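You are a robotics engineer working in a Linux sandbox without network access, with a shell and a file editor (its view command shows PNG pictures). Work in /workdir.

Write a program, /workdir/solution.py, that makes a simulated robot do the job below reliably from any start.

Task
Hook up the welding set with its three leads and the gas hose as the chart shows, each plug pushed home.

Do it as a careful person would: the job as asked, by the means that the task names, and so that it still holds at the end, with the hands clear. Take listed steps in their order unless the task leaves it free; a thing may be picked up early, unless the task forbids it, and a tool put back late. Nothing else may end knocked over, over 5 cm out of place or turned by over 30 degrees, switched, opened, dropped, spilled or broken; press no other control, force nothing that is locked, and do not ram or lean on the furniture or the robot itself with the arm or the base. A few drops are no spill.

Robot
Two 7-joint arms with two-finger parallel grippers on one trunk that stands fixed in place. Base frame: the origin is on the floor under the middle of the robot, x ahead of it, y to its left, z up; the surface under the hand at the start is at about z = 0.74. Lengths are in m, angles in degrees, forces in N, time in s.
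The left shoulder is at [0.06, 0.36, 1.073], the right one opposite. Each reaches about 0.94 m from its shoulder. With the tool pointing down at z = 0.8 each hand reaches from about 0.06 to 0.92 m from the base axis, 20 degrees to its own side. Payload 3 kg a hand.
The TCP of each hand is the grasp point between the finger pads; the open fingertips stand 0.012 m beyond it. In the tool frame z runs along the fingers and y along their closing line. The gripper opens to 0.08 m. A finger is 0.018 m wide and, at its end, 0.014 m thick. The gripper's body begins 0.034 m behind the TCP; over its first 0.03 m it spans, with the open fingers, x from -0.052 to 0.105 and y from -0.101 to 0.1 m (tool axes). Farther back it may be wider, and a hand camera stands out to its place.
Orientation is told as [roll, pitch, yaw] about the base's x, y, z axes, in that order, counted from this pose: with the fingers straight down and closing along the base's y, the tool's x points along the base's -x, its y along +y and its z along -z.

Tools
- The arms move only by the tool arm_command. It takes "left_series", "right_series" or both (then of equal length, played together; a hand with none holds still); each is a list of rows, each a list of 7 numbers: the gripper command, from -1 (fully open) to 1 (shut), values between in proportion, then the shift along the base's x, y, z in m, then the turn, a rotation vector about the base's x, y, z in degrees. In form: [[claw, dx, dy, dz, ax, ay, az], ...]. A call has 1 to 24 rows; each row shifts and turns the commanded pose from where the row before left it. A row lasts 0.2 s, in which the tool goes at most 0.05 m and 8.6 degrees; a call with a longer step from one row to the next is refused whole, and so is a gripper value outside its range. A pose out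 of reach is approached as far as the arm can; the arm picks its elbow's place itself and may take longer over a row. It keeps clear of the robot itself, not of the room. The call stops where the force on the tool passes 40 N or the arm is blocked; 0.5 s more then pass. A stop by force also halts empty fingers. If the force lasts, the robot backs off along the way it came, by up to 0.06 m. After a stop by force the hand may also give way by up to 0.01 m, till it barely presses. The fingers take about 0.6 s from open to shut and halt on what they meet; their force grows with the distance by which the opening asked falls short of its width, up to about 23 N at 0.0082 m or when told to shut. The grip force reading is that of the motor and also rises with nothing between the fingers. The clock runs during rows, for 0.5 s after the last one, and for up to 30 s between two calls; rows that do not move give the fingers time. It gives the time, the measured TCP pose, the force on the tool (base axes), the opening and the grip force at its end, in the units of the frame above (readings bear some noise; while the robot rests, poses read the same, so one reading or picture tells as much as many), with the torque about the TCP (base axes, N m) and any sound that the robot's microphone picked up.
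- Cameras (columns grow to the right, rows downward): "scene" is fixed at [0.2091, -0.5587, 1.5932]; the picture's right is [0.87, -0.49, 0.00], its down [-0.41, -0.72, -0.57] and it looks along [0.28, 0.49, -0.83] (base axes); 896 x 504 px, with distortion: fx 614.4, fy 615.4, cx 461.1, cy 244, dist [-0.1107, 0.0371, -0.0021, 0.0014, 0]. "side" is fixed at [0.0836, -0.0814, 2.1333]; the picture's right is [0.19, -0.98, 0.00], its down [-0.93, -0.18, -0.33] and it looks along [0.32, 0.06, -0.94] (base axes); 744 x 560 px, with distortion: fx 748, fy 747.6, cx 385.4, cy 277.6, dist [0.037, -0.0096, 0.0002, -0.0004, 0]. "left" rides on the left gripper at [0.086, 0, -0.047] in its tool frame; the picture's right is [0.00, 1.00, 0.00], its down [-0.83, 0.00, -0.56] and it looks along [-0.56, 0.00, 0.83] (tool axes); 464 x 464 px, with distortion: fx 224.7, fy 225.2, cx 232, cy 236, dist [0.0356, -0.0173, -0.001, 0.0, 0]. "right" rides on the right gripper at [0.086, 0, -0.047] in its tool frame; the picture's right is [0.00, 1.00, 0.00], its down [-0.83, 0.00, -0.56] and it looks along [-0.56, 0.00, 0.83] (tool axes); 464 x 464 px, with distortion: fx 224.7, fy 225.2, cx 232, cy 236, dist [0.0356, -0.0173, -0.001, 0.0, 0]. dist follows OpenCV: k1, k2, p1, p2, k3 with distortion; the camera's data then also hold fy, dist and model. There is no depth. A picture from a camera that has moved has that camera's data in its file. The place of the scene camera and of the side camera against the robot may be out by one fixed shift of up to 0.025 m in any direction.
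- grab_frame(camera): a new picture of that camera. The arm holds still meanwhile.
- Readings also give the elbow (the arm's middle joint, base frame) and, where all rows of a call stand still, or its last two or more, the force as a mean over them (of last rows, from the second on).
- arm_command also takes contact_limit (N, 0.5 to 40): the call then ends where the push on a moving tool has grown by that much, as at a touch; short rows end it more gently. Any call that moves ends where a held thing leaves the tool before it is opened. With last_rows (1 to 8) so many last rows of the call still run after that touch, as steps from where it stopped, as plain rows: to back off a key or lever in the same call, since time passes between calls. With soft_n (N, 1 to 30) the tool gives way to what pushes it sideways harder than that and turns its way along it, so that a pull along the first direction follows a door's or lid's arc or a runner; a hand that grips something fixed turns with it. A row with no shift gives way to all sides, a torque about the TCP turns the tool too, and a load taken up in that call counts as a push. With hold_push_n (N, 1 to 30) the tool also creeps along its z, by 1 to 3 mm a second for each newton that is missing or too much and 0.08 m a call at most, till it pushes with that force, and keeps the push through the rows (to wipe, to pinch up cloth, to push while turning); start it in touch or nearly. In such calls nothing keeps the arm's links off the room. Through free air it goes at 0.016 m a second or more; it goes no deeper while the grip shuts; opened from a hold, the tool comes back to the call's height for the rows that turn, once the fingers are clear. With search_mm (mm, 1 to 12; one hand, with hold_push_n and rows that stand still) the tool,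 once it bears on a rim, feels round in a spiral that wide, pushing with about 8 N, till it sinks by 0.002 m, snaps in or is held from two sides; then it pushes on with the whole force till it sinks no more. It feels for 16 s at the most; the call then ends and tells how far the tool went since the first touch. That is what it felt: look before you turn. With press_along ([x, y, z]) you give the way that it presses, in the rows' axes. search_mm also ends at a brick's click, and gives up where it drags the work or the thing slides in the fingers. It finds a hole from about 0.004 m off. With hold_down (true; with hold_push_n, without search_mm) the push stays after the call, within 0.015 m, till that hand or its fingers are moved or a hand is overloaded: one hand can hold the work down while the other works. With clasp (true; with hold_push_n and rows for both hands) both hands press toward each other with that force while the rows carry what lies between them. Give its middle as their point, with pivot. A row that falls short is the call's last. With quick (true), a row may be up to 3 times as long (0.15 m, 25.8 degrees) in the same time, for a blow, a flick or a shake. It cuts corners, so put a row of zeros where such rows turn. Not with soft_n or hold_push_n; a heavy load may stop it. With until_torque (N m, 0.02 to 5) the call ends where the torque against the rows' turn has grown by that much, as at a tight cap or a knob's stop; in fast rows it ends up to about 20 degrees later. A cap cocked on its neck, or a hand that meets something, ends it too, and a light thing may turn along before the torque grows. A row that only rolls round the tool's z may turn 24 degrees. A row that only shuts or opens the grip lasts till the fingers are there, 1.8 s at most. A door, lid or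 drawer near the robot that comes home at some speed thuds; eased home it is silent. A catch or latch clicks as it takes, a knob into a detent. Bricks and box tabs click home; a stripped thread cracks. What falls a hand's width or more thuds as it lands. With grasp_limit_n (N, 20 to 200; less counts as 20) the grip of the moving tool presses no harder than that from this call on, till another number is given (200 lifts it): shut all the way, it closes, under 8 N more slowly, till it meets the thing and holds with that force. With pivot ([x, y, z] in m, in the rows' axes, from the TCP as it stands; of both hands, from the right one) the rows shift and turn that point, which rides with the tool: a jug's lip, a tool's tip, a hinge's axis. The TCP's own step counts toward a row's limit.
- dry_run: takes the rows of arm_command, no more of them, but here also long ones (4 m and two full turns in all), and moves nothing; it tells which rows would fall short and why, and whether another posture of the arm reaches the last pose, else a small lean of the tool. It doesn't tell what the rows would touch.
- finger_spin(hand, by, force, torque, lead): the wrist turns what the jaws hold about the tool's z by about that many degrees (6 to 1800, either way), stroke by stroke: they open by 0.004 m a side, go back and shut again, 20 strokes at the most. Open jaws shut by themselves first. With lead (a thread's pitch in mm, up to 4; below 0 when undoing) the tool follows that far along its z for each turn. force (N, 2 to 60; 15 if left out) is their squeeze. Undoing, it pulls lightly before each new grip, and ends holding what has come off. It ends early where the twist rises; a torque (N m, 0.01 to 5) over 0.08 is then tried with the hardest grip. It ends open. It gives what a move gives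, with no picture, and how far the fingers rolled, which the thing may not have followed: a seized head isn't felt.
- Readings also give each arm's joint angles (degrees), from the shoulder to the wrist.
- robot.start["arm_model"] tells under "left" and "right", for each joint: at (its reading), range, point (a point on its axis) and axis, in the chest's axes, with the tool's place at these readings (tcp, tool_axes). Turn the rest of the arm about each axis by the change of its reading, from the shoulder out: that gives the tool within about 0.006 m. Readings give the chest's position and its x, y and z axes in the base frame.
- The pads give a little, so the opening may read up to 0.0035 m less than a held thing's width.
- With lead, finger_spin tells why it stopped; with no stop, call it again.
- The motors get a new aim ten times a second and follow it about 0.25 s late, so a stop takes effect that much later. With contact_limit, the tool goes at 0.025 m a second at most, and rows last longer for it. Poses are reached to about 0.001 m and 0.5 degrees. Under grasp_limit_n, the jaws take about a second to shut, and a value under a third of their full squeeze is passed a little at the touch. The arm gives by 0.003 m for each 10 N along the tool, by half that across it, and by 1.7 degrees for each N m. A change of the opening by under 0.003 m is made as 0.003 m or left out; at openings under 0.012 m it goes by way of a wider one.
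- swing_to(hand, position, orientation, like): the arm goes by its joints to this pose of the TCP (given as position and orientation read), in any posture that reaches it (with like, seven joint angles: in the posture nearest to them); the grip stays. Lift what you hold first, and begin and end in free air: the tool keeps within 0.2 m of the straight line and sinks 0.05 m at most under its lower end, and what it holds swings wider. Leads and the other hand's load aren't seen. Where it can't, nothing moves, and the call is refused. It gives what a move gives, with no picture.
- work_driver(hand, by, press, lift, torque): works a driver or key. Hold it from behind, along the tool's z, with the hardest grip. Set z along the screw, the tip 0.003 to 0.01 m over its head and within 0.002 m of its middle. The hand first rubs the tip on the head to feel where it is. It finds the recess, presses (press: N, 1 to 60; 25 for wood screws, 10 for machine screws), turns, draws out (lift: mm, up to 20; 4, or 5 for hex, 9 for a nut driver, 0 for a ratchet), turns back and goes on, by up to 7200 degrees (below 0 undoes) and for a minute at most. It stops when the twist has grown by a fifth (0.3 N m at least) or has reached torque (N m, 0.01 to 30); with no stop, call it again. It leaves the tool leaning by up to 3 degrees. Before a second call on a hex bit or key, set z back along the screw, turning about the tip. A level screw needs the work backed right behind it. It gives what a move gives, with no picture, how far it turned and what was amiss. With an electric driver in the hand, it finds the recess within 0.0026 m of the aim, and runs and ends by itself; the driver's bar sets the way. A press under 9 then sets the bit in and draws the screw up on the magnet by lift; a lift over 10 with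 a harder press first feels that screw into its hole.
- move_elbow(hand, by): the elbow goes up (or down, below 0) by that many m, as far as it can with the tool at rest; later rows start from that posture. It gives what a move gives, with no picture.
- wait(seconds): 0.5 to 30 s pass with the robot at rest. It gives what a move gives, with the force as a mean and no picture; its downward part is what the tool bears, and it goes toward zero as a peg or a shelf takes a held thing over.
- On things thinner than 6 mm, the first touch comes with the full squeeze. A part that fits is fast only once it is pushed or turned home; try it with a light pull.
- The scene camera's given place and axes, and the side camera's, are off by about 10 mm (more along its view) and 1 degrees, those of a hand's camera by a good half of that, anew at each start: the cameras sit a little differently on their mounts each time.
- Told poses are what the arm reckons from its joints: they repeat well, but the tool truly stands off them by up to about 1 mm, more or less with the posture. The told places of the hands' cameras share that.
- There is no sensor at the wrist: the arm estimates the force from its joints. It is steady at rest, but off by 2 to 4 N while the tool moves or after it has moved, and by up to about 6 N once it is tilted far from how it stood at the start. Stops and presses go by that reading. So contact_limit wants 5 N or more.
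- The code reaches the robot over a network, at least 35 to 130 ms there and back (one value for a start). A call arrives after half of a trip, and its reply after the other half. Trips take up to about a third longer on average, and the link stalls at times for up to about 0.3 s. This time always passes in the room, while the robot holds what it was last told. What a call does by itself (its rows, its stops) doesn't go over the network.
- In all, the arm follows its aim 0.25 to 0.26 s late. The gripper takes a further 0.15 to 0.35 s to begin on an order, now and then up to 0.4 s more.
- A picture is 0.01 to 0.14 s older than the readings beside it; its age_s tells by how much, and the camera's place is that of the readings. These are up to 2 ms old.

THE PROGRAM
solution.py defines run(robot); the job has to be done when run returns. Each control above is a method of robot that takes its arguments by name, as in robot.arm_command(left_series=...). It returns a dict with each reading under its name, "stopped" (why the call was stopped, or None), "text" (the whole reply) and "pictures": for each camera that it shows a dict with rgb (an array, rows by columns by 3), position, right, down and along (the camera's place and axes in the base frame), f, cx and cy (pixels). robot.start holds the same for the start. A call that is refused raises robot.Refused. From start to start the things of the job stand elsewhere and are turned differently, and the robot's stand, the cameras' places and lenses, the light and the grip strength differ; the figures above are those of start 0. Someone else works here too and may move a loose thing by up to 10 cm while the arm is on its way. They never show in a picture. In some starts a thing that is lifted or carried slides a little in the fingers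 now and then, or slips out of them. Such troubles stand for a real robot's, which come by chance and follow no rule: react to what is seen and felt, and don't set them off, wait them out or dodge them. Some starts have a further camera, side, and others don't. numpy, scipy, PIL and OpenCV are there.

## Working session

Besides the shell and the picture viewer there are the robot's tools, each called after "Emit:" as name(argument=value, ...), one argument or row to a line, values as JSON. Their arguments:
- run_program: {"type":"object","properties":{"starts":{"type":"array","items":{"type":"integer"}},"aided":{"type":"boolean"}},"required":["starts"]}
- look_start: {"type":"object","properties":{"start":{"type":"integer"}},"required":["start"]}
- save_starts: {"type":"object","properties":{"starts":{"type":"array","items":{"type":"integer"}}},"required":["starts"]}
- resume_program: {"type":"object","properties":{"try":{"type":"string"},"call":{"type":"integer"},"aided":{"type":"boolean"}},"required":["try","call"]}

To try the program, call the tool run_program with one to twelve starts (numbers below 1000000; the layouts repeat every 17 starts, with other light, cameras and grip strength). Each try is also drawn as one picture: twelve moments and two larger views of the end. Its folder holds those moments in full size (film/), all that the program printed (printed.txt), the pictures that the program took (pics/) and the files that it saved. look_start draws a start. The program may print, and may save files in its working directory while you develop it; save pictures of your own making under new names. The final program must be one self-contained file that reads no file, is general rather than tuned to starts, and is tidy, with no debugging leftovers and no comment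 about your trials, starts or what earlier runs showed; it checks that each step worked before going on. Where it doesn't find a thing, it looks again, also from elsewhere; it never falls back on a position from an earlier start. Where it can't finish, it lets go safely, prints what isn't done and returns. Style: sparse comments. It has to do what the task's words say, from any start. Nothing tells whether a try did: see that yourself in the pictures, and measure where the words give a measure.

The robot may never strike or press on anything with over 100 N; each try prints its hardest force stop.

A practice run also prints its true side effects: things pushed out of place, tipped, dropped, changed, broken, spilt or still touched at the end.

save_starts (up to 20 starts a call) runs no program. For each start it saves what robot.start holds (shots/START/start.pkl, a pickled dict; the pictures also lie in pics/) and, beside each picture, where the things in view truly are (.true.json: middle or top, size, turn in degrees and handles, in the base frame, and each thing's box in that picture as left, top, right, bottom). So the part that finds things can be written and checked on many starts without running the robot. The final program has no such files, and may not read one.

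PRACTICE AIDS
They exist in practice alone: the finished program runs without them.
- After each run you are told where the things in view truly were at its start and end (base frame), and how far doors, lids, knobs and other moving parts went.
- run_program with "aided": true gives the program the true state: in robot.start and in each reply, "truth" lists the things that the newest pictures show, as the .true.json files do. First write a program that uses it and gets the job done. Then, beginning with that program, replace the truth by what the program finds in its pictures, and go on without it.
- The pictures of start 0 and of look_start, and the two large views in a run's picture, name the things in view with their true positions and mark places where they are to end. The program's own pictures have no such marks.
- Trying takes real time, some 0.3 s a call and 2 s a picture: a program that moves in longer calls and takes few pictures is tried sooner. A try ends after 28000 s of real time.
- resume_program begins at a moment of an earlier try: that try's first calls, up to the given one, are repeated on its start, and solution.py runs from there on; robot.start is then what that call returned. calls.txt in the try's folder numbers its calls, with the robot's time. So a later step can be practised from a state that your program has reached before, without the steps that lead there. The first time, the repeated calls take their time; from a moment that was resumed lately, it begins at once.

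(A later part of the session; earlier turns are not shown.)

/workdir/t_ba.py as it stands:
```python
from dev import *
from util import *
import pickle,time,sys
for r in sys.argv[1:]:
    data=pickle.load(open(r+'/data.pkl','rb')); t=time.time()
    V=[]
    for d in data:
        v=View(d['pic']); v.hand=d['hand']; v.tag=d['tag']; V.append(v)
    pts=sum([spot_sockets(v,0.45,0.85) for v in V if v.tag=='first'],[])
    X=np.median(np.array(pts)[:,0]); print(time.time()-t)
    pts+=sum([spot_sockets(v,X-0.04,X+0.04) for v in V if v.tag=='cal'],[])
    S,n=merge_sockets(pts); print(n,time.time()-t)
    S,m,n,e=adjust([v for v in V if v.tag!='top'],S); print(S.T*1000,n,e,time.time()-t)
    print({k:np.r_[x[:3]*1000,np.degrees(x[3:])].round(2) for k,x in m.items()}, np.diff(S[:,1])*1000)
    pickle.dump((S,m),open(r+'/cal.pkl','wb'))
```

```bash
cd /workdir && cat src/b_sockets.py src/x_survey.py src/x_exp.py; cat mont.py util.py dev.py t_ba.py | head -120; nproc; free -g
```

```text
# Sockets: a brass ring inside a printed white ring

RING_RADIUS, BRASS_RADIUS, HOLE_RADII = 0.0159, 0.0097, (0.0042, 0.0064)
AHEAD = np.array([1.0, 0.0, 0.0])


def socket_pattern(step, blur, hole):
    half = int(round(0.0185 / step))
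    fine = (np.arange(-half * 4 - 1.5, half * 4 + 2)) * step / 4
    radius = np.hypot(*np.meshgrid(fine, fine))
    pattern = ((np.abs(radius - RING_RADIUS) < 0.00065) | ((radius > hole) & (radius < BRASS_RADIUS)))
    pattern = cv2.resize(pattern.astype(np.float32), (2 * half + 1,) * 2, interpolation=cv2.INTER_AREA)
    return cv2.GaussianBlur(pattern, (0, 0), blur / step)


def panel_grid(middle, normal, across, upward):
    left = np.cross(UP, normal)
    return middle + across[None, :, None] * left + upward[:, None, None] * UP


def brightness(view):
    return view.rgb[..., :2].astype(np.float32).mean(-1)


def centre_socket(view, guess, normal, reach):
    """Match quality and picture position of the socket that is expected near guess."""
    step, pixel = 0.0005, view.project(guess)
    if not view.shows(pixel, 12):
        return 0.0, pixel
    blur = 0.7 * np.linalg.norm(guess - view.place) / view.focal[0]
    patterns = [socket_pattern(step, blur, hole) for hole in HOLE_RADII]
    half = len(patterns[0]) // 2 + int(reach / step)
    span = np.arange(-half, half + 1) * step
    patch = view.sample(brightness(view), panel_grid(guess, normal, span, span))
    match = max((cv2.matchTemplate(patch, pattern, cv2.TM_CCOEFF_NORMED) for pattern in patterns), key=np.max)
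    row, col = np.unravel_index(match.argmax(), match.shape)
    if not (0 < row < len(match) - 1 and 0 < col < len(match) - 1):
        return 0.0, pixel
    offset = []
    for index, (a, b, c) in ((col, match[row, col - 1:col + 2]), (row, match[row - 1:row + 2, col])):
        offset.append((index - len(match) // 2 + 0.5 * (a - c) / min(a - 2 * b + c, -1e-9)) * step)
    point = panel_grid(guess, normal, np.array(offset[:1]), np.array(offset[1:]))[0, 0]
    return float(match[row, col]), view.project(point)


def spot_sockets(view, nearest, farthest):
    """Rough places of the sockets in a picture that lie between these x."""
    step, height, gray = 0.00125, TABLE_Z + SOCKET_RISE, brightness(view)
    xs, ys = np.arange(nearest, farthest, 0.002), np.arange(-0.4, 0.4, step)
    scores = []
    for x in xs:
        middle = np.array([x, view.place[1], height])
        pattern = socket_pattern(step, 0.8 * np.linalg.norm(middle - view.place) / view.focal[0], np.mean(HOLE_RADII))
        span = (np.arange(len(pattern)) - len(pattern) // 2) * step
        strip = view.sample(gray, panel_grid(middle, AHEAD, ys, span))
        scores.append(np.pad(cv2.matchTemplate(strip, pattern, cv2.TM_CCOEFF_NORMED)[0], len(pattern) // 2))
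    scores = np.array(scores)
    peaks = (scores == ndimage.maximum_filter(scores, (19, 29))) & (scores > 0.6)
    rough = [np.array([xs[i], view.place[1] + ys[j], height]) for i, j in zip(*np.nonzero(peaks))]
    return [point for point in rough if centre_socket(view, point, AHEAD, 0.003)[0] > 0.78]


def merge_sockets(points):
    """Sightings merged into one row, from left to right, with the number of sightings of each."""
    points = np.array(points)
    points = points[np.abs(points[:, 0] - np.median(points[:, 0])) < 0.045]
    points = points[np.argsort(-points[:, 1])]
    groups = np.split(points, np.nonzero(-np.diff(points[:, 1]) > 0.025)[0] + 1)
    return np.array([np.median(group, 0) for group in groups]), np.array([len(group) for group in groups])


def row_normal(sockets):
    slope = np.polyfit(sockets[:, 1], sockets[:, 0], 1)[0]
    return unit([1.0, -slope, 0.0])


def adjust(views, sockets):
    """Fits the sockets' places and both cameras' mounts to all sightings."""
    mounts = {hand: np.zeros(6) for hand in HANDS}
    spread = np.array([0.006] * 3 + [0.012] * 3)
    for reach, least in ((0.016, 0.7), (0.004, 0.82)):
        normal = AHEAD if reach > 0.01 else row_normal(sockets)
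        seen = []
        for view in views:
            view.remount(mounts[view.hand])
            found = [(k, *centre_socket(view, socket, normal, reach)) for k, socket in enumerate(sockets)]
            found = [(k, pixel) for k, quality, pixel in found if quality > least]
            if found:
                seen.append((view, [k for k, _ in found], np.array([pixel for _, pixel in found])))
        first = sockets

        def errors(values):
            points = values[12:].reshape(-1, 3)
            parts = [values[:6] / spread, values[6:12] / spread, (points - first).ravel() / 0.03]
            for view, which, pixels in seen:
                view.remount(values[:6] if view.hand == HANDS[0] else values[6:12])
                scale = np.linalg.norm(points[which] - view.place, axis=1)[:, None] / view.focal[0]
                parts.append(((view.project(points[which]) - pixels) / (0.3 + 0.0004 / scale)).ravel())
            return np.concatenate(parts)

        start = np.concatenate([mounts[hand] for hand in HANDS] + [sockets.ravel()])
        fit = least_squares(errors, start, loss="soft_l1", f_scale=2.0, x_scale=0.001)
        mounts = dict(zip(HANDS, (fit.x[:6], fit.x[6:12])))
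        sockets = fit.x[12:].reshape(-1, 3)
    sightings = np.bincount(np.concatenate([which for _, which, _ in seen]), minlength=len(sockets))
    return sockets, mounts, sightings, float(np.sqrt(np.mean(fit.fun ** 2)))

import pickle,time
LOG=open('log.txt','w')
def log(*a): print(*a,file=LOG,flush=True)
def run(robot):
    A=Arms(robot); data=[]
    def shot(h,tag):
        r=robot.grab_frame(camera=h); data.append(dict(hand=h,tag=tag,pic=r['pictures'][h],place=A.place(h),axes=A.axes(h),opening=A.opening(h),truth=r.get('truth')))
        v=View(r['pictures'][h]); v.hand=h
        log(h,tag,A.place(h),A.state[h+'_joint angles'],A.state[h+'_elbow'],A.state['stopped'])
        return v
    def park(h):
        s=SIDE[h]
        A.move(h,[0.38,0.5*s,1.12],attitude())
        A.call('swing_to',hand=h,position=[0.38,0.5*s,1.12],orientation=[0,0,0],like=[-23*s*s if h=='left' else -23,-35,0,150,0,65,-23])
        log('park',h,A.place(h),A.state[h+'_joint angles'],A.state[h+'_elbow'],A.state['stopped'],A.state['time_s'])
    found=[]
    for h in HANDS: park(h)
    for h in HANDS:
        A.move(h,[0.42,0.17*SIDE[h]+0.0,1.02],attitude(tilt=5))
        found+=spot_sockets(shot(h,'first'),0.45,0.85)
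    good,n=merge_sockets(found)
    X=np.median(good[:,0]); lo,hi=good[:,1].min(),good[:,1].max(); log(X,lo,hi,n)
    park('right')
    for h in HANDS:
        s=SIDE[h]; Y=(hi-0.16) if h=='left' else (lo+0.16)
        for dx,dy,z,yaw,tilt,lean in [(-0.15,0.10,0.90,-30,5,0),(-0.14,0.0,0.87,0,22,0),(-0.16,-0.10,0.90,30,5,0),(-0.15,-0.06,0.90,0,10,-30),(-0.15,0.06,0.90,0,10,30),(-0.10,0,0.97,0,-15,0)]:
            A.move(h,[X+dx,Y+s*dy,z],attitude(s*yaw,tilt,s*lean))
            shot(h,'cal')
        for dx,dy in ((0.0,0.18),(-0.12,0.04),(0.0,-0.08)):
            A.move(h,[X+dx,Y+s*dy,0.97],attitude(0,-22,0)); shot(h,'top')
        if h=='left':
            A.move(h,[X-0.04,(lo+hi)/2,1.08],attitude(0,45,0)); shot(h,'chart')
            A.move(h,[X-0.1,Y,1.08],attitude(0,0,0))
        park(h)
    pickle.dump(data,open('data.pkl','wb'))

import pickle
LOG=open('log.txt','w')
def log(*a): print(*a,file=LOG,flush=True)
def st(A,h,tag):
    s=A.state; log(tag,s['time_s'],s[h+'_position'],s[h+'_orientation'],'F',s[h+'_ft_force'],'T',s[h+'_ft_torque'],s[h+'_opening'],s[h+'_finger_force'],s['stopped'],[l for l in s['text'].split('\n') if not any(l.startswith(k) for k in('left','right','chest','time','stopped'))])
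def plugs(robot,name):
    T={}
    for c in ('side','scene'):
        for t in robot.grab_frame(camera=c)['truth']:
            if t['name']==name+' plug': T[tuple(t['centre'])]=t
    return list(T.values())
def setup(robot):
    A=Arms(robot); S,m=pickle.load(open('/workdir/runs/005_start0/cal.pkl','rb')); A.mount=m; return A,S
def pick(A,h,c,yaw,back,tilt,z=0.7565):
    u=heading(yaw); g=np.array([c[0],c[1],z])-back*u
    A.move(h,g+[-0.03,0,0.15],attitude(yaw,tilt)); A.jaws(h,0.045)
    A.move(h,g+[0,0,0.035],attitude(yaw,tilt),step=0.02); A.look(h)
    A.move(h,g,attitude(yaw,tilt),step=0.01,contact_limit=8); st(A,h,'down'); A.look(h)
    A.claw[h]=1; A.play(h,A.rest(h,5)); st(A,h,'shut'); A.look(h)
    A.move(h,g+[-0.02,0,0.05],step=0.01); st(A,h,'up'); A.look(h)
    return g
import sys,cv2,numpy as np
def mont(files,out,cols=3,scale=1.0,rot=True):
    ims=[]
    for f in files:
        im=cv2.imread(f) if isinstance(f,str) else f.copy()
        if rot: im=cv2.rotate(im,cv2.ROTATE_180)
        if scale!=1: im=cv2.resize(im,None,fx=scale,fy=scale,interpolation=cv2.INTER_CUBIC)
        if isinstance(f,str): cv2.putText(im,f.split('/')[-1][:-4],(5,18),0,.55,(0,255,255),1)
        ims.append(im)
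    h=max(i.shape[0] for i in ims); w=max(i.shape[1] for i in ims)
    ims=[cv2.copyMakeBorder(i,0,h-i.shape[0],0,w-i.shape[1],0) for i in ims]
    while len(ims)%cols: ims.append(np.zeros_like(ims[0]))
    cv2.imwrite(out,np.vstack([np.hstack(ims[i:i+cols]) for i in range(0,len(ims),cols)]))
if __name__=='__main__':
    mont(sys.argv[4:],sys.argv[1],int(sys.argv[2]),float(sys.argv[3]))
import json,cv2,numpy as np
def pic(f):
    d=json.load(open(f+'.json')); d['rgb']=cv2.imread(f+'.png')[:,:,::-1]; return d
np.set_printoptions(precision=4,suppress=True,linewidth=170)
"""Hooks up the welding set: both plugs of each lead go into the sockets that the chart gives them."""
import math

import cv2
import numpy as np
from scipy import ndimage
from scipy.optimize import least_squares
from scipy.spatial.transform import Rotation

HANDS = ("left", "right")
SIDE = {"left": 1.0, "right": -1.0}
OTHER = {"left": "right", "right": "left"}
DOWN = np.diag([-1.0, 1.0, -1.0])
UP = np.array([0.0, 0.0, 1.0])
TABLE_Z = 0.74
SOCKET_RISE = 0.05


def unit(v):
    return np.asarray(v, float) / np.linalg.norm(v)


def turn(axis, degrees):
    return Rotation.from_rotvec(unit(axis) * degrees, degrees=True).as_matrix()


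def attitude(yaw=0.0, tilt=0.0, lean=0.0):
    """Tool axes: fingers tilted ahead by tilt, hand leaning to the left by lean, all turned by yaw."""
    return turn(UP, yaw) @ turn((1, 0, 0), -lean) @ turn((0, 1, 0), -tilt) @ DOWN


def heading(yaw):
    return np.array([math.cos(math.radians(yaw)), math.sin(math.radians(yaw)), 0.0])


def yaw_of(v):
    return math.degrees(math.atan2(v[1], v[0]))


class View:
    """A picture with its camera; mount is the camera's offset (shift, turn) in its own axes."""

    def __init__(self, picture, mount=None):
        self.rgb = np.ascontiguousarray(picture["rgb"])
        self.told_place = np.array(picture["position"], float)
        u, _, vt = np.linalg.svd(np.array([picture["right"], picture["down"], picture["along"]], float).T)
        self.told_axes = u @ vt
        self.focal = np.array([picture["f"], picture.get("fy", picture["f"])], float)
        self.centre = np.array([picture["cx"], picture["cy"]], float)
        self.dist = np.array(picture.get("dist", np.zeros(5)), float)
        self.remount(np.zeros(6) if mount is None else mount)

    def remount(self, mount):
        self.place = self.told_place + self.told_axes @ mount[:3]
        self.axes = self.told_axes @ Rotation.from_rotvec(mount[3:]).as_matrix()

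    def project(self, points):
        q = (np.asarray(points, float) - self.place) @ self.axes
        depth = np.maximum(q[..., 2], 1e-4)
        x, y = np.clip(q[..., 0] / depth, -1.7, 1.7), np.clip(q[..., 1] / depth, -1.7, 1.7)
        k1, k2, p1, p2, k3 = self.dist
        r2 = x * x + y * y
        gain = 1 + r2 * (k1 + r2 * (k2 + r2 * k3))
        gain = np.where(r2 > 2.6, 2.0, gain)
        u = x * gain + 2 * p1 * x * y + p2 * (r2 + 2 * x * x)
        v = y * gain + p1 * (r2 + 2 * y * y) + 2 * p2 * x * y
        return np.stack([u, v], -1) * self.focal + self.centre

    def ray(self, pixels):
        pixels = np.asarray(pixels, float)
        matrix = np.array([[self.focal[0], 0, self.centre[0]], [0, self.focal[1], self.centre[1]], [0, 0, 1]])
        flat = cv2.undistortPoints(pixels.reshape(-1, 1, 2), matrix, self.dist).reshape(-1, 2)
        rays = np.c_[flat, np.ones(len(flat))] @ self.axes.T
        return (rays / np.linalg.norm(rays, axis=1)[:, None]).reshape(pixels.shape[:-1] + (3,))

    def on_level(self, pixels, z):
        rays = self.ray(pixels)
        return self.place + rays * ((z - self.place[2]) / rays[..., 2])[..., None]

    def shows(self, pixels, margin=0):
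        height, width = self.rgb.shape[:2]
        return ((pixels[..., 0] >= margin) & (pixels[..., 0] <= width - 1 - margin)
                & (pixels[..., 1] >= margin) & (pixels[..., 1] <= height - 1 - margin))

    def sample(self, image, points):
        pixels = self.project(points).astype(np.float32)
        return cv2.remap(image, pixels[..., 0], pixels[..., 1], cv2.INTER_LINEAR)


# Sockets: a brass ring inside a printed white ring

RING_RADIUS, BRASS_RADIUS, HOLE_RADII = 0.0159, 0.0097, (0.0042, 0.0064)
AHEAD = np.array([1.0, 0.0, 0.0])


def socket_pattern(step, blur, hole):
    half = int(round(0.0185 / step))
    fine = (np.arange(-half * 4 - 1.5, half * 4 + 2)) * step / 4
    radius = np.hypot(*np.meshgrid(fine, fine))
    pattern = ((np.abs(radius - RING_RADIUS) < 0.00065) | ((radius > hole) & (radius < BRASS_RADIUS)))
    pattern = cv2.resize(pattern.astype(np.float32), (2 * half + 1,) * 2, interpolation=cv2.INTER_AREA)
2
               total        used        free      shared  buff/cache   available
Mem:               3           0           3           0           0           3
Swap:              0           0           0
```

View /workdir/start0/pics/000_scene.png

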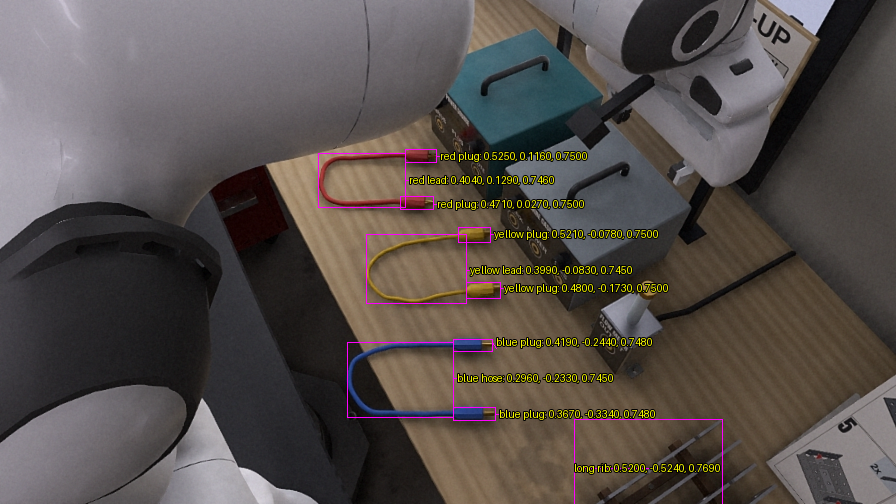

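View /workdir/start0/pics/000_side.png

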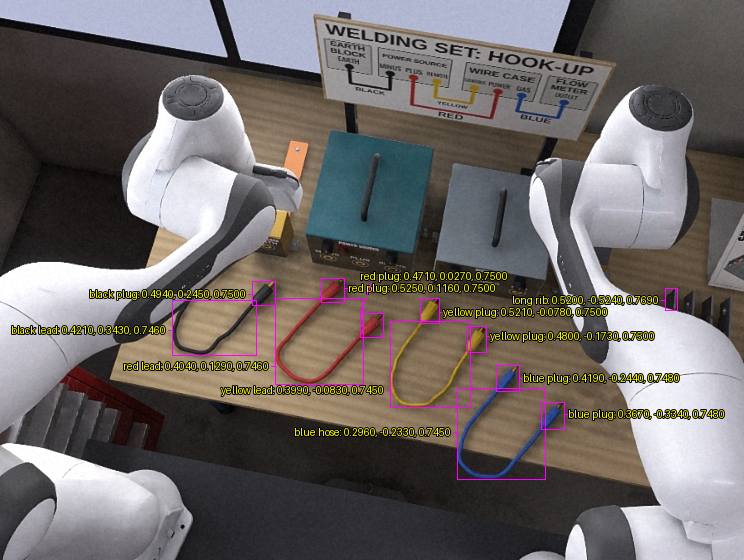

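Emit:
run_program(
  starts=[0,2,3,4,5,8],
  aided=true,
)

```text
start 0: the program ran to its end; ended at 71 s after 53 calls; force stops 0; side effects: none; picture: runs/012_start0/film.png
truly, at the start (base frame, m): black lead middle [0.421, 0.343, 0.746]; black plug middle [0.544, 0.336, 0.75], turned -119.0 degrees; black plug middle [0.494, 0.245, 0.75], turned -119.0 degrees; red lead middle [0.404, 0.129, 0.746]; red plug middle [0.525, 0.116, 0.75], turned -121.0 degrees; red plug middle [0.471, 0.027, 0.75], turned -121.0 degrees; yellow lead middle [0.399, -0.083, 0.745]; yellow plug middle [0.521, -0.078, 0.75], turned -113.0 degrees; yellow plug middle [0.48, -0.173, 0.75], turned -113.0 degrees; blue hose middle [0.296, -0.233, 0.745]; blue plug middle [0.419, -0.244, 0.748], turned -120.0 degrees; blue plug middle [0.367, -0.334, 0.748], turned -120.0 degrees; long rib middle [0.52, -0.524, 0.769], turned 0.0 degrees
truly, at the end (base frame, m): black lead middle [0.421, 0.343, 0.746]; black plug middle [0.544, 0.336, 0.75], turned -119.0 degrees; black plug middle [0.494, 0.245, 0.75], turned -119.0 degrees; red lead middle [0.404, 0.129, 0.746]; red plug middle [0.525, 0.116, 0.75], turned -121.0 degrees; red plug middle [0.471, 0.027, 0.75], turned -121.0 degrees; yellow lead middle [0.399, -0.083, 0.745]; yellow plug middle [0.521, -0.078, 0.75], turned -113.0 degrees; yellow plug middle [0.48, -0.173, 0.75], turned -113.0 degrees; blue hose middle [0.296, -0.233, 0.745]; blue plug middle [0.419, -0.244, 0.748], turned -120.0 degrees; blue plug middle [0.367, -0.334, 0.748], turned -120.0 degrees; job card middle [0.11, 0.67, 0.96], turned 0.0 degrees; long rib middle [0.52, -0.524, 0.769], turned 0.0 degrees; long apron middle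 [0.52, -0.558, 0.769], turned 0.0 degrees; long rib middle [0.52, -0.592, 0.769], turned 0.0 degrees

start 2: the program ran to its end; ended at 67 s after 53 calls; force stops 0; side effects: none; picture: runs/012_start2/film.png
truly, at the start (base frame, m): black lead middle [0.306, 0.087, 0.746]; black plug middle [0.413, 0.147, 0.75], turned -86.0 degrees; black plug middle [0.42, 0.043, 0.75], turned -86.0 degrees; red lead middle [0.421, 0.092, 0.765]; red plug middle [0.532, 0.14, 0.75], turned -93.0 degrees; red plug middle [0.526, 0.036, 0.75], turned -93.0 degrees; yellow lead middle [0.385, -0.081, 0.745]; yellow plug middle [0.506, -0.096, 0.75], turned -123.0 degrees; yellow plug middle [0.45, -0.184, 0.75], turned -123.0 degrees; blue hose middle [0.392, -0.29, 0.745]; blue plug middle [0.508, -0.247, 0.748], turned -94.0 degrees; blue plug middle [0.5, -0.35, 0.748], turned -94.0 degrees
truly, at the end (base frame, m): black lead middle [0.306, 0.087, 0.746]; black plug middle [0.413, 0.147, 0.75], turned -86.0 degrees; black plug middle [0.42, 0.043, 0.75], turned -86.0 degrees; red lead middle [0.421, 0.092, 0.765]; red plug middle [0.532, 0.14, 0.75], turned -93.0 degrees; red plug middle [0.526, 0.036, 0.75], turned -93.0 degrees; yellow lead middle [0.385, -0.081, 0.745]; yellow plug middle [0.506, -0.096, 0.75], turned -123.0 degrees; yellow plug middle [0.45, -0.184, 0.75], turned -123.0 degrees; blue hose middle [0.392, -0.29, 0.745]; blue plug middle [0.508, -0.247, 0.748], turned -94.0 degrees; blue plug middle [0.5, -0.35, 0.748], turned -94.0 degrees; long rib middle [0.52, -0.524, 0.769], turned 0.0 degrees; long apron middle [0.52, -0.558, 0.769], turned 0.0 degrees; long rib middle [0.52, -0.592, 0.769], turned 0.0 degrees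; long apron middle [0.52, -0.626, 0.769], turned 0.0 degrees

start 3: the program ran to its end; ended at 67 s after 53 calls; force stops 0; side effects: none; picture: runs/012_start3/film.png
truly, at the start (base frame, m): black lead middle [0.461, 0.273, 0.746]; black plug middle [0.565, 0.339, 0.75], turned -83.0 degrees; black plug middle [0.578, 0.236, 0.75], turned -83.0 degrees; red lead middle [0.432, 0.065, 0.746]; red plug middle [0.535, 0.132, 0.75], turned -82.0 degrees; red plug middle [0.548, 0.029, 0.75], turned -82.0 degrees; yellow lead middle [0.405, -0.092, 0.745]; yellow plug middle [0.506, -0.024, 0.75], turned -82.0 degrees; yellow plug middle [0.521, -0.128, 0.75], turned -81.0 degrees; blue hose middle [0.451, -0.181, 0.747]; blue plug middle [0.572, -0.179, 0.748], turned -114.0 degrees; blue plug middle [0.538, -0.267, 0.748], turned -110.0 degrees
truly, at the end (base frame, m): black lead middle [0.461, 0.273, 0.746]; black plug middle [0.565, 0.339, 0.75], turned -83.0 degrees; black plug middle [0.578, 0.236, 0.75], turned -83.0 degrees; red lead middle [0.432, 0.065, 0.746]; red plug middle [0.535, 0.132, 0.75], turned -82.0 degrees; red plug middle [0.548, 0.029, 0.75], turned -82.0 degrees; yellow lead middle [0.405, -0.092, 0.745]; yellow plug middle [0.506, -0.024, 0.75], turned -82.0 degrees; yellow plug middle [0.521, -0.128, 0.75], turned -81.0 degrees; blue hose middle [0.451, -0.181, 0.747]; blue plug middle [0.572, -0.179, 0.748], turned -114.0 degrees; blue plug middle [0.538, -0.267, 0.748], turned -110.0 degrees; square tube leg middle [0.395, -0.715, 0.795], turned -90.0 degrees; long apron middle [0.57, -0.508, 0.769], turned 0.0 degrees; long rib middle [0.57, -0.474, 0.769], turned 0.0 degrees; long rib middle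 [0.57, -0.542, 0.769], turned 0.0 degrees

start 4: the program ran to its end; ended at 67 s after 53 calls; force stops 0; side effects: none; picture: runs/012_start4/film.png
truly, at the start (base frame, m): black lead middle [0.374, 0.261, 0.746]; black plug middle [0.497, 0.27, 0.75], turned -111.0 degrees; black plug middle [0.459, 0.173, 0.75], turned -111.0 degrees; red lead middle [0.431, 0.137, 0.753]; red plug middle [0.539, 0.187, 0.75], turned -89.0 degrees; red plug middle [0.543, 0.083, 0.75], turned -88.0 degrees; yellow lead middle [0.388, -0.002, 0.745]; yellow plug middle [0.507, 0.021, 0.75], turned -105.0 degrees; yellow plug middle [0.481, -0.08, 0.75], turned -105.0 degrees; blue hose middle [0.279, -0.268, 0.744]; blue plug middle [0.393, -0.222, 0.748], turned -93.0 degrees; blue plug middle [0.388, -0.326, 0.748], turned -93.0 degrees
truly, at the end (base frame, m): black lead middle [0.374, 0.261, 0.746]; black plug middle [0.497, 0.27, 0.75], turned -111.0 degrees; black plug middle [0.459, 0.173, 0.75], turned -111.0 degrees; red lead middle [0.431, 0.137, 0.753]; red plug middle [0.539, 0.187, 0.75], turned -89.0 degrees; red plug middle [0.543, 0.083, 0.75], turned -88.0 degrees; yellow lead middle [0.388, -0.002, 0.745]; yellow plug middle [0.507, 0.021, 0.75], turned -105.0 degrees; yellow plug middle [0.481, -0.08, 0.75], turned -105.0 degrees; blue hose middle [0.279, -0.268, 0.744]; blue plug middle [0.393, -0.222, 0.748], turned -93.0 degrees; blue plug middle [0.388, -0.326, 0.748], turned -93.0 degrees; long rib middle [0.52, -0.524, 0.769], turned 0.0 degrees; long apron middle [0.52, -0.558, 0.769], turned 0.0 degrees; long rib middle [0.52, -0.592, 0.769], turned 0.0 degrees; long apron middle [0.52, -0.626, 0.769], turned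 0.0 degrees

start 5: the program ran to its end; ended at 68 s after 53 calls; force stops 0; side effects: none; picture: runs/012_start5/film.png
truly, at the start (base frame, m): black lead middle [0.437, 0.328, 0.746]; black plug middle [0.526, 0.412, 0.75], turned -72.0 degrees; black plug middle [0.559, 0.313, 0.75], turned -72.0 degrees; red lead middle [0.449, 0.166, 0.748]; red plug middle [0.544, 0.241, 0.75], turned -77.0 degrees; red plug middle [0.569, 0.142, 0.751], turned -77.0 degrees; yellow lead middle [0.471, 0.094, 0.745]; yellow plug middle [0.592, 0.085, 0.75], turned -119.0 degrees; yellow plug middle [0.54, -0.005, 0.75], turned -120.0 degrees; blue hose middle [0.427, -0.141, 0.745]; blue plug middle [0.544, -0.102, 0.748], turned -97.0 degrees; blue plug middle [0.532, -0.205, 0.748], turned -96.0 degrees
truly, at the end (base frame, m): black lead middle [0.437, 0.328, 0.746]; black plug middle [0.526, 0.412, 0.75], turned -72.0 degrees; black plug middle [0.559, 0.313, 0.75], turned -72.0 degrees; red lead middle [0.449, 0.166, 0.748]; red plug middle [0.544, 0.241, 0.75], turned -77.0 degrees; red plug middle [0.569, 0.142, 0.751], turned -77.0 degrees; yellow lead middle [0.471, 0.094, 0.745]; yellow plug middle [0.592, 0.085, 0.75], turned -119.0 degrees; yellow plug middle [0.54, -0.005, 0.75], turned -120.0 degrees; blue hose middle [0.427, -0.141, 0.745]; blue plug middle [0.544, -0.102, 0.748], turned -97.0 degrees; blue plug middle [0.532, -0.205, 0.748], turned -96.0 degrees; square tube leg middle [0.445, -0.615, 0.795], turned -90.0 degrees; square tube leg middle [0.445, -0.705, 0.795], turned -90.0 degrees; long apron middle [0.62, -0.476, 0.769], turned 0.0 degrees; long rib middle [0.62, -0.442, 0.769], turned 0.0 degrees

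start 8: the program ran to its end; ended at 71 s after 53 calls; force stops 0; side effects: none; picture: runs/012_start8/film.png
truly, at the start (base frame, m): black lead middle [0.4, 0.185, 0.746]; black plug middle [0.522, 0.195, 0.75], turned -111.0 degrees; black plug middle [0.485, 0.098, 0.75], turned -111.0 degrees; red lead middle [0.477, 0.047, 0.756]; red plug middle [0.572, 0.117, 0.751], turned -79.0 degrees; red plug middle [0.595, 0.015, 0.753], turned -77.0 degrees; yellow lead middle [0.464, -0.129, 0.745]; yellow plug middle [0.556, -0.053, 0.75], turned -74.0 degrees; yellow plug middle [0.585, -0.153, 0.75], turned -74.0 degrees; blue hose middle [0.41, -0.27, 0.745]; blue plug middle [0.499, -0.186, 0.748], turned -72.0 degrees; blue plug middle [0.532, -0.284, 0.748], turned -71.0 degrees
truly, at the end (base frame, m): black lead middle [0.4, 0.185, 0.746]; black plug middle [0.522, 0.195, 0.75], turned -111.0 degrees; black plug middle [0.485, 0.098, 0.75], turned -111.0 degrees; red lead middle [0.477, 0.047, 0.756]; red plug middle [0.572, 0.117, 0.751], turned -79.0 degrees; red plug middle [0.595, 0.015, 0.753], turned -77.0 degrees; yellow lead middle [0.464, -0.129, 0.745]; yellow plug middle [0.556, -0.053, 0.75], turned -74.0 degrees; yellow plug middle [0.585, -0.153, 0.75], turned -74.0 degrees; blue hose middle [0.41, -0.27, 0.745]; blue plug middle [0.499, -0.186, 0.748], turned -72.0 degrees; blue plug middle [0.532, -0.284, 0.748], turned -71.0 degrees; job card middle [0.21, 0.72, 0.96], turned 0.0 degrees; square tube leg middle [0.445, -0.715, 0.795], turned -90.0 degrees; long apron middle [0.62, -0.508, 0.769], turned 0.0 degrees; long rib middle [0.62, -0.474, 0.769], turned 0.0 degrees
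```

Emit:
run_program(
  starts=[6,7,9,10,11,12,13,14,15,16],
  aided=true,
)

```text
start 6: the program ran to its end; ended at 70 s after 53 calls; force stops 0; side effects: none; picture: runs/013_start6/film.png
truly, at the start (base frame, m): black lead middle [0.498, 0.352, 0.746]; black plug middle [0.619, 0.369, 0.75], turned -107.0 degrees; black plug middle [0.589, 0.27, 0.75], turned -107.0 degrees; red lead middle [0.512, 0.129, 0.746]; red plug middle [0.611, 0.201, 0.75], turned -79.0 degrees; red plug middle [0.631, 0.099, 0.75], turned -79.0 degrees; yellow lead middle [0.46, -0.034, 0.745]; yellow plug middle [0.581, -0.029, 0.75], turned -113.0 degrees; yellow plug middle [0.54, -0.125, 0.75], turned -113.0 degrees; blue hose middle [0.432, -0.236, 0.745]; blue plug middle [0.553, -0.212, 0.748], turned -103.0 degrees; blue plug middle [0.529, -0.313, 0.748], turned -103.0 degrees
truly, at the end (base frame, m): black lead middle [0.498, 0.352, 0.746]; black plug middle [0.619, 0.369, 0.75], turned -107.0 degrees; black plug middle [0.589, 0.27, 0.75], turned -107.0 degrees; red lead middle [0.512, 0.129, 0.746]; red plug middle [0.611, 0.201, 0.75], turned -79.0 degrees; red plug middle [0.631, 0.099, 0.75], turned -79.0 degrees; yellow lead middle [0.46, -0.034, 0.745]; yellow plug middle [0.581, -0.029, 0.75], turned -113.0 degrees; yellow plug middle [0.54, -0.125, 0.75], turned -113.0 degrees; blue hose middle [0.432, -0.236, 0.745]; blue plug middle [0.553, -0.212, 0.748], turned -103.0 degrees; blue plug middle [0.529, -0.313, 0.748], turned -103.0 degrees; job card middle [0.21, 0.72, 0.96], turned 0.0 degrees; square tube leg middle [0.445, -0.715, 0.795], turned -90.0 degrees; long apron middle [0.62, -0.508, 0.769], turned 0.0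 degrees; long rib middle [0.62, -0.474, 0.769], turned 0.0 degrees

start 7: the program ran to its end; ended at 67 s after 53 calls; force stops 0; side effects: none; picture: runs/013_start7/film.png
truly, at the start (base frame, m): black lead middle [0.385, 0.177, 0.746]; black plug middle [0.487, 0.245, 0.75], turned -82.0 degrees; black plug middle [0.502, 0.142, 0.75], turned -82.0 degrees; red lead middle [0.427, -0.007, 0.746]; red plug middle [0.517, 0.075, 0.75], turned -73.0 degrees; red plug middle [0.548, -0.025, 0.75], turned -73.0 degrees; yellow lead middle [0.388, -0.13, 0.745]; yellow plug middle [0.504, -0.093, 0.75], turned -98.0 degrees; yellow plug middle [0.49, -0.196, 0.75], turned -98.0 degrees; blue hose middle [0.4, -0.321, 0.745]; blue plug middle [0.519, -0.287, 0.748], turned -99.0 degrees; blue plug middle [0.503, -0.39, 0.748], turned -99.0 degrees
truly, at the end (base frame, m): black lead middle [0.385, 0.177, 0.746]; black plug middle [0.487, 0.245, 0.75], turned -82.0 degrees; black plug middle [0.502, 0.142, 0.75], turned -82.0 degrees; red lead middle [0.427, -0.007, 0.746]; red plug middle [0.517, 0.075, 0.75], turned -73.0 degrees; red plug middle [0.548, -0.025, 0.75], turned -73.0 degrees; yellow lead middle [0.388, -0.13, 0.745]; yellow plug middle [0.504, -0.093, 0.75], turned -98.0 degrees; yellow plug middle [0.49, -0.196, 0.75], turned -98.0 degrees; blue hose middle [0.4, -0.321, 0.745]; blue plug middle [0.519, -0.287, 0.748], turned -99.0 degrees; blue plug middle [0.503, -0.39, 0.748], turned -99.0 degrees; job card middle [0.16, 0.67, 0.96], turned 0.0 degrees; long rib middle [0.57, -0.524, 0.769], turned 0.0 degrees; long apron middle [0.57, -0.558, 0.769], turned 0.0 degrees; long rib middle [0.57, -0.592,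 0.769], turned 0.0 degrees

start 9: the program ran to its end; ended at 67 s after 53 calls; force stops 0; side effects: none; picture: runs/013_start9/film.png
truly, at the start (base frame, m): black lead middle [0.563, 0.201, 0.752]; black plug middle [0.641, 0.297, 0.75], turned -67.0 degrees; black plug middle [0.681, 0.201, 0.75], turned -67.0 degrees; red lead middle [0.498, 0.101, 0.746]; red plug middle [0.597, 0.173, 0.75], turned -79.0 degrees; red plug middle [0.617, 0.071, 0.75], turned -79.0 degrees; yellow lead middle [0.482, -0.05, 0.745]; yellow plug middle [0.588, 0.009, 0.75], turned -86.0 degrees; yellow plug middle [0.594, -0.095, 0.75], turned -86.0 degrees; blue hose middle [0.502, -0.268, 0.745]; blue plug middle [0.619, -0.228, 0.748], turned -96.0 degrees; blue plug middle [0.608, -0.332, 0.748], turned -96.0 degrees
truly, at the end (base frame, m): black lead middle [0.563, 0.201, 0.752]; black plug middle [0.641, 0.297, 0.75], turned -67.0 degrees; black plug middle [0.681, 0.201, 0.75], turned -67.0 degrees; red lead middle [0.498, 0.101, 0.746]; red plug middle [0.597, 0.173, 0.75], turned -79.0 degrees; red plug middle [0.617, 0.071, 0.75], turned -79.0 degrees; yellow lead middle [0.482, -0.05, 0.745]; yellow plug middle [0.588, 0.009, 0.75], turned -86.0 degrees; yellow plug middle [0.594, -0.095, 0.75], turned -86.0 degrees; blue hose middle [0.502, -0.268, 0.745]; blue plug middle [0.619, -0.228, 0.748], turned -96.0 degrees; blue plug middle [0.608, -0.332, 0.748], turned -96.0 degrees; job card middle [0.26, 0.67, 0.96], turned 0.0 degrees; top tool cabinet drawer middle [0.1, 0.691, 0.872], slid to 0.0 (shut 0.0, open 0.375); square tube leg middle [0.495, -0.765, 0.795], turned -90.0 degrees
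truly, parts that move: top tool cabinet drawer slides from 0 (shut) to 375 (open) mm: 0 at the start, 0 to 0 on the way, 0 at the end

start 10: the program ran to its end; ended at 69 s after 53 calls; force stops 0; side effects: none; picture: runs/013_start10/film.png
truly, at the start (base frame, m): black lead middle [0.38, 0.404, 0.746]; black plug middle [0.5, 0.43, 0.75], turned -103.0 degrees; black plug middle [0.476, 0.329, 0.75], turned -103.0 degrees; red lead middle [0.391, 0.221, 0.746]; red plug middle [0.512, 0.236, 0.75], turned -108.0 degrees; red plug middle [0.48, 0.137, 0.75], turned -108.0 degrees; yellow lead middle [0.394, 0.056, 0.745]; yellow plug middle [0.515, 0.061, 0.75], turned -114.0 degrees; yellow plug middle [0.474, -0.035, 0.75], turned -113.0 degrees; blue hose middle [0.327, -0.193, 0.745]; blue plug middle [0.42, -0.113, 0.748], turned -74.0 degrees; blue plug middle [0.449, -0.213, 0.748], turned -74.0 degrees
truly, at the end (base frame, m): black lead middle [0.38, 0.404, 0.746]; black plug middle [0.5, 0.43, 0.75], turned -103.0 degrees; black plug middle [0.476, 0.329, 0.75], turned -103.0 degrees; red lead middle [0.391, 0.221, 0.746]; red plug middle [0.512, 0.236, 0.75], turned -108.0 degrees; red plug middle [0.48, 0.137, 0.75], turned -108.0 degrees; yellow lead middle [0.394, 0.056, 0.745]; yellow plug middle [0.515, 0.061, 0.75], turned -114.0 degrees; yellow plug middle [0.474, -0.035, 0.75], turned -113.0 degrees; blue hose middle [0.327, -0.193, 0.745]; blue plug middle [0.42, -0.113, 0.748], turned -74.0 degrees; blue plug middle [0.449, -0.213, 0.748], turned -74.0 degrees; square tube leg middle [0.345, -0.615, 0.795], turned -90.0 degrees; long apron middle [0.52, -0.476, 0.769], turned 0.0 degrees; long rib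 middle [0.52, -0.442, 0.769], turned 0.0 degrees; square tube leg middle [0.345, -0.705, 0.795], turned -90.0 degrees

start 11: the program ran to its end; ended at 66 s after 53 calls; force stops 0; side effects: none; picture: runs/013_start11/film.png
truly, at the start (base frame, m): black lead middle [0.365, 0.261, 0.746]; black plug middle [0.465, 0.323, 0.75], turned -86.0 degrees; black plug middle [0.485, 0.224, 0.75], turned -84.0 degrees; red lead middle [0.324, 0.116, 0.746]; red plug middle [0.45, 0.127, 0.75], turned -109.0 degrees; red plug middle [0.407, 0.034, 0.75], turned -106.0 degrees; yellow lead middle [0.344, -0.087, 0.745]; yellow plug middle [0.463, -0.061, 0.75], turned -103.0 degrees; yellow plug middle [0.439, -0.162, 0.75], turned -103.0 degrees; blue hose middle [0.292, -0.307, 0.745]; blue plug middle [0.381, -0.222, 0.748], turned -71.0 degrees; blue plug middle [0.415, -0.32, 0.748], turned -71.0 degrees
truly, at the end (base frame, m): black lead middle [0.365, 0.261, 0.746]; black plug middle [0.465, 0.323, 0.75], turned -86.0 degrees; black plug middle [0.485, 0.224, 0.75], turned -84.0 degrees; red lead middle [0.324, 0.116, 0.746]; red plug middle [0.45, 0.127, 0.75], turned -109.0 degrees; red plug middle [0.407, 0.034, 0.75], turned -106.0 degrees; yellow lead middle [0.344, -0.087, 0.745]; yellow plug middle [0.463, -0.061, 0.75], turned -103.0 degrees; yellow plug middle [0.439, -0.162, 0.75], turned -103.0 degrees; blue hose middle [0.292, -0.307, 0.745]; blue plug middle [0.381, -0.222, 0.748], turned -71.0 degrees; blue plug middle [0.415, -0.32, 0.748], turned -71.0 degrees; long rib middle [0.47, -0.524, 0.769], turned 0.0 degrees; long apron middle [0.47, -0.558, 0.769], turned 0.0 degrees; long rib middle [0.47, -0.592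, 0.769], turned 0.0 degrees; long apron middle [0.47, -0.626, 0.769], turned 0.0 degrees

start 12: the program ran to its end; ended at 69 s after 53 calls; force stops 0; side effects: none; picture: runs/013_start12/film.png
truly, at the start (base frame, m): black lead middle [0.29, 0.238, 0.749]; black plug middle [0.403, 0.282, 0.751], turned -94.0 degrees; black plug middle [0.399, 0.186, 0.75], turned -91.0 degrees; red lead middle [0.375, 0.271, 0.746]; red plug middle [0.467, 0.351, 0.75], turned -74.0 degrees; red plug middle [0.495, 0.251, 0.75], turned -74.0 degrees; yellow lead middle [0.332, 0.118, 0.745]; yellow plug middle [0.452, 0.135, 0.75], turned -107.0 degrees; yellow plug middle [0.421, 0.036, 0.75], turned -107.0 degrees; blue hose middle [0.345, -0.253, 0.745]; blue plug middle [0.418, -0.154, 0.748], turned -61.0 degrees; blue plug middle [0.468, -0.245, 0.748], turned -61.0 degrees
truly, at the end (base frame, m): black lead middle [0.29, 0.238, 0.749]; black plug middle [0.403, 0.282, 0.751], turned -94.0 degrees; black plug middle [0.399, 0.186, 0.75], turned -91.0 degrees; red lead middle [0.375, 0.271, 0.746]; red plug middle [0.467, 0.351, 0.75], turned -74.0 degrees; red plug middle [0.495, 0.251, 0.75], turned -74.0 degrees; yellow lead middle [0.332, 0.118, 0.745]; yellow plug middle [0.452, 0.135, 0.75], turned -107.0 degrees; yellow plug middle [0.421, 0.036, 0.75], turned -107.0 degrees; blue hose middle [0.345, -0.253, 0.745]; blue plug middle [0.418, -0.154, 0.748], turned -61.0 degrees; blue plug middle [0.468, -0.245, 0.748], turned -61.0 degrees; square tube leg middle [0.295, -0.615, 0.795], turned -90.0 degrees; long apron middle [0.47, -0.476, 0.769], turned 0.0 degrees; long rib middle [0.47, -0.442, 0.769], turned 0.0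 degrees; long apron middle [0.47, -0.408, 0.769], turned 0.0 degrees

start 13: the program ran to its end; ended at 66 s after 53 calls; force stops 0; side effects: none; picture: runs/013_start13/film.png
truly, at the start (base frame, m): black lead middle [0.349, 0.369, 0.746]; black plug middle [0.465, 0.409, 0.75], turned -96.0 degrees; black plug middle [0.454, 0.306, 0.75], turned -96.0 degrees; red lead middle [0.421, 0.248, 0.746]; red plug middle [0.546, 0.248, 0.75], turned -119.0 degrees; red plug middle [0.496, 0.156, 0.75], turned -118.0 degrees; yellow lead middle [0.402, 0.095, 0.745]; yellow plug middle [0.523, 0.081, 0.75], turned -122.0 degrees; yellow plug middle [0.467, -0.007, 0.75], turned -122.0 degrees; blue hose middle [0.299, -0.156, 0.745]; blue plug middle [0.402, -0.088, 0.748], turned -82.0 degrees; blue plug middle [0.418, -0.191, 0.748], turned -81.0 degrees
truly, at the end (base frame, m): black lead middle [0.349, 0.369, 0.746]; black plug middle [0.465, 0.409, 0.75], turned -96.0 degrees; black plug middle [0.454, 0.306, 0.75], turned -96.0 degrees; red lead middle [0.421, 0.248, 0.746]; red plug middle [0.546, 0.248, 0.75], turned -119.0 degrees; red plug middle [0.496, 0.156, 0.75], turned -118.0 degrees; yellow lead middle [0.402, 0.095, 0.745]; yellow plug middle [0.523, 0.081, 0.75], turned -122.0 degrees; yellow plug middle [0.467, -0.007, 0.75], turned -122.0 degrees; blue hose middle [0.299, -0.156, 0.745]; blue plug middle [0.402, -0.088, 0.748], turned -82.0 degrees; blue plug middle [0.418, -0.191, 0.748], turned -81.0 degrees; square tube leg middle [0.345, -0.615, 0.795], turned -90.0 degrees; long apron middle [0.52, -0.476, 0.769], turned 0.0 degrees; long rib middle [0.52, -0.442, 0.769], turned 0.0 degrees; square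 tube leg middle [0.345, -0.705, 0.795], turned -90.0 degrees

start 14: the program ran to its end; ended at 69 s after 53 calls; force stops 0; side effects: none; picture: runs/013_start14/film.png
truly, at the start (base frame, m): black lead middle [0.53, 0.264, 0.746]; black plug middle [0.593, 0.373, 0.75], turned -54.0 degrees; black plug middle [0.649, 0.279, 0.75], turned -56.0 degrees; red lead middle [0.516, 0.121, 0.748]; red plug middle [0.626, 0.167, 0.75], turned -92.0 degrees; red plug middle [0.628, 0.08, 0.75], turned -85.0 degrees; yellow lead middle [0.501, 0.104, 0.745]; yellow plug middle [0.616, 0.147, 0.75], turned -94.0 degrees; yellow plug middle [0.605, 0.044, 0.75], turned -95.0 degrees; blue hose middle [0.364, -0.101, 0.743]; blue plug middle [0.463, -0.029, 0.748], turned -79.0 degrees; blue plug middle [0.484, -0.131, 0.748], turned -79.0 degrees; long rib middle [0.62, -0.424, 0.769], turned 0.0 degrees
truly, at the end (base frame, m): black lead middle [0.53, 0.264, 0.746]; black plug middle [0.593, 0.373, 0.75], turned -54.0 degrees; black plug middle [0.649, 0.279, 0.75], turned -56.0 degrees; red lead middle [0.516, 0.121, 0.748]; red plug middle [0.626, 0.167, 0.75], turned -92.0 degrees; red plug middle [0.628, 0.08, 0.75], turned -85.0 degrees; yellow lead middle [0.501, 0.104, 0.745]; yellow plug middle [0.616, 0.147, 0.75], turned -94.0 degrees; yellow plug middle [0.605, 0.044, 0.75], turned -95.0 degrees; blue hose middle [0.364, -0.101, 0.743]; blue plug middle [0.463, -0.029, 0.748], turned -79.0 degrees; blue plug middle [0.484, -0.131, 0.748], turned -79.0 degrees; job card middle [0.21, 0.77, 0.96], turned 0.0 degrees; square tube leg middle [0.445, -0.665, 0.795], turned -90.0 degrees; square tube leg middle [0.445,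 -0.755, 0.795], turned -90.0 degrees; long rib middle [0.62, -0.492, 0.769], turned 0.0 degrees

start 15: the program ran to its end; ended at 67 s after 53 calls; force stops 0; side effects: none; picture: runs/013_start15/film.png
truly, at the start (base frame, m): black lead middle [0.391, 0.214, 0.746]; black plug middle [0.503, 0.264, 0.75], turned -91.0 degrees; black plug middle [0.501, 0.16, 0.75], turned -91.0 degrees; red lead middle [0.371, 0.073, 0.746]; red plug middle [0.49, 0.103, 0.75], turned -101.0 degrees; red plug middle [0.47, 0.0, 0.75], turned -101.0 degrees; yellow lead middle [0.298, -0.116, 0.745]; yellow plug middle [0.399, -0.049, 0.75], turned -82.0 degrees; yellow plug middle [0.414, -0.152, 0.75], turned -82.0 degrees; blue hose middle [0.403, -0.231, 0.745]; blue plug middle [0.521, -0.194, 0.748], turned -98.0 degrees; blue plug middle [0.507, -0.297, 0.748], turned -98.0 degrees
truly, at the end (base frame, m): black lead middle [0.391, 0.214, 0.746]; black plug middle [0.503, 0.264, 0.75], turned -91.0 degrees; black plug middle [0.501, 0.16, 0.75], turned -91.0 degrees; red lead middle [0.371, 0.073, 0.746]; red plug middle [0.49, 0.103, 0.75], turned -101.0 degrees; red plug middle [0.47, 0.0, 0.75], turned -101.0 degrees; yellow lead middle [0.298, -0.116, 0.745]; yellow plug middle [0.399, -0.049, 0.75], turned -82.0 degrees; yellow plug middle [0.414, -0.152, 0.75], turned -82.0 degrees; blue hose middle [0.403, -0.231, 0.745]; blue plug middle [0.521, -0.194, 0.748], turned -98.0 degrees; blue plug middle [0.507, -0.297, 0.748], turned -98.0 degrees; long rib middle [0.52, -0.524, 0.769], turned 0.0 degrees; long apron middle [0.52, -0.558, 0.769], turned 0.0 degrees; long rib middle [0.52, -0.592, 0.769], turned 0.0 degrees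; long apron middle [0.52, -0.626, 0.769], turned 0.0 degrees

start 16: the program ran to its end; ended at 68 s after 53 calls; force stops 0; side effects: none; picture: runs/013_start16/film.png
truly, at the start (base frame, m): black lead middle [0.516, 0.192, 0.746]; black plug middle [0.624, 0.25, 0.75], turned -87.0 degrees; black plug middle [0.63, 0.146, 0.75], turned -87.0 degrees; red lead middle [0.535, 0.02, 0.746]; red plug middle [0.647, 0.071, 0.75], turned -91.0 degrees; red plug middle [0.645, -0.034, 0.75], turned -91.0 degrees; yellow lead middle [0.509, -0.172, 0.746]; yellow plug middle [0.616, -0.114, 0.75], turned -88.0 degrees; yellow plug middle [0.62, -0.221, 0.751], turned -87.0 degrees; blue hose middle [0.51, -0.271, 0.747]; blue plug middle [0.634, -0.279, 0.748], turned -118.0 degrees; blue plug middle [0.583, -0.369, 0.748], turned -118.0 degrees; long rib middle [0.62, -0.524, 0.769], turned 0.0 degrees; long apron middle [0.62, -0.558, 0.769], turned 0.0 degrees; long rib middle [0.62, -0.592, 0.769], turned 0.0 degrees
truly, at the end (base frame, m): black lead middle [0.516, 0.192, 0.746]; black plug middle [0.624, 0.25, 0.75], turned -87.0 degrees; black plug middle [0.63, 0.146, 0.75], turned -87.0 degrees; red lead middle [0.535, 0.02, 0.746]; red plug middle [0.647, 0.071, 0.75], turned -91.0 degrees; red plug middle [0.645, -0.034, 0.75], turned -91.0 degrees; yellow lead middle [0.509, -0.172, 0.746]; yellow plug middle [0.616, -0.114, 0.75], turned -88.0 degrees; yellow plug middle [0.62, -0.221, 0.751], turned -87.0 degrees; blue hose middle [0.51, -0.271, 0.747]; blue plug middle [0.634, -0.279, 0.748], turned -118.0 degrees; blue plug middle [0.583, -0.369, 0.748], turned -118.0 degrees; long rib middle [0.62, -0.524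, 0.769], turned 0.0 degrees; square tube leg middle [0.445, -0.765, 0.795], turned -90.0 degrees; long apron middle [0.62, -0.558, 0.769], turned 0.0 degrees; long rib middle [0.62, -0.592, 0.769], turned 0.0 degrees
```

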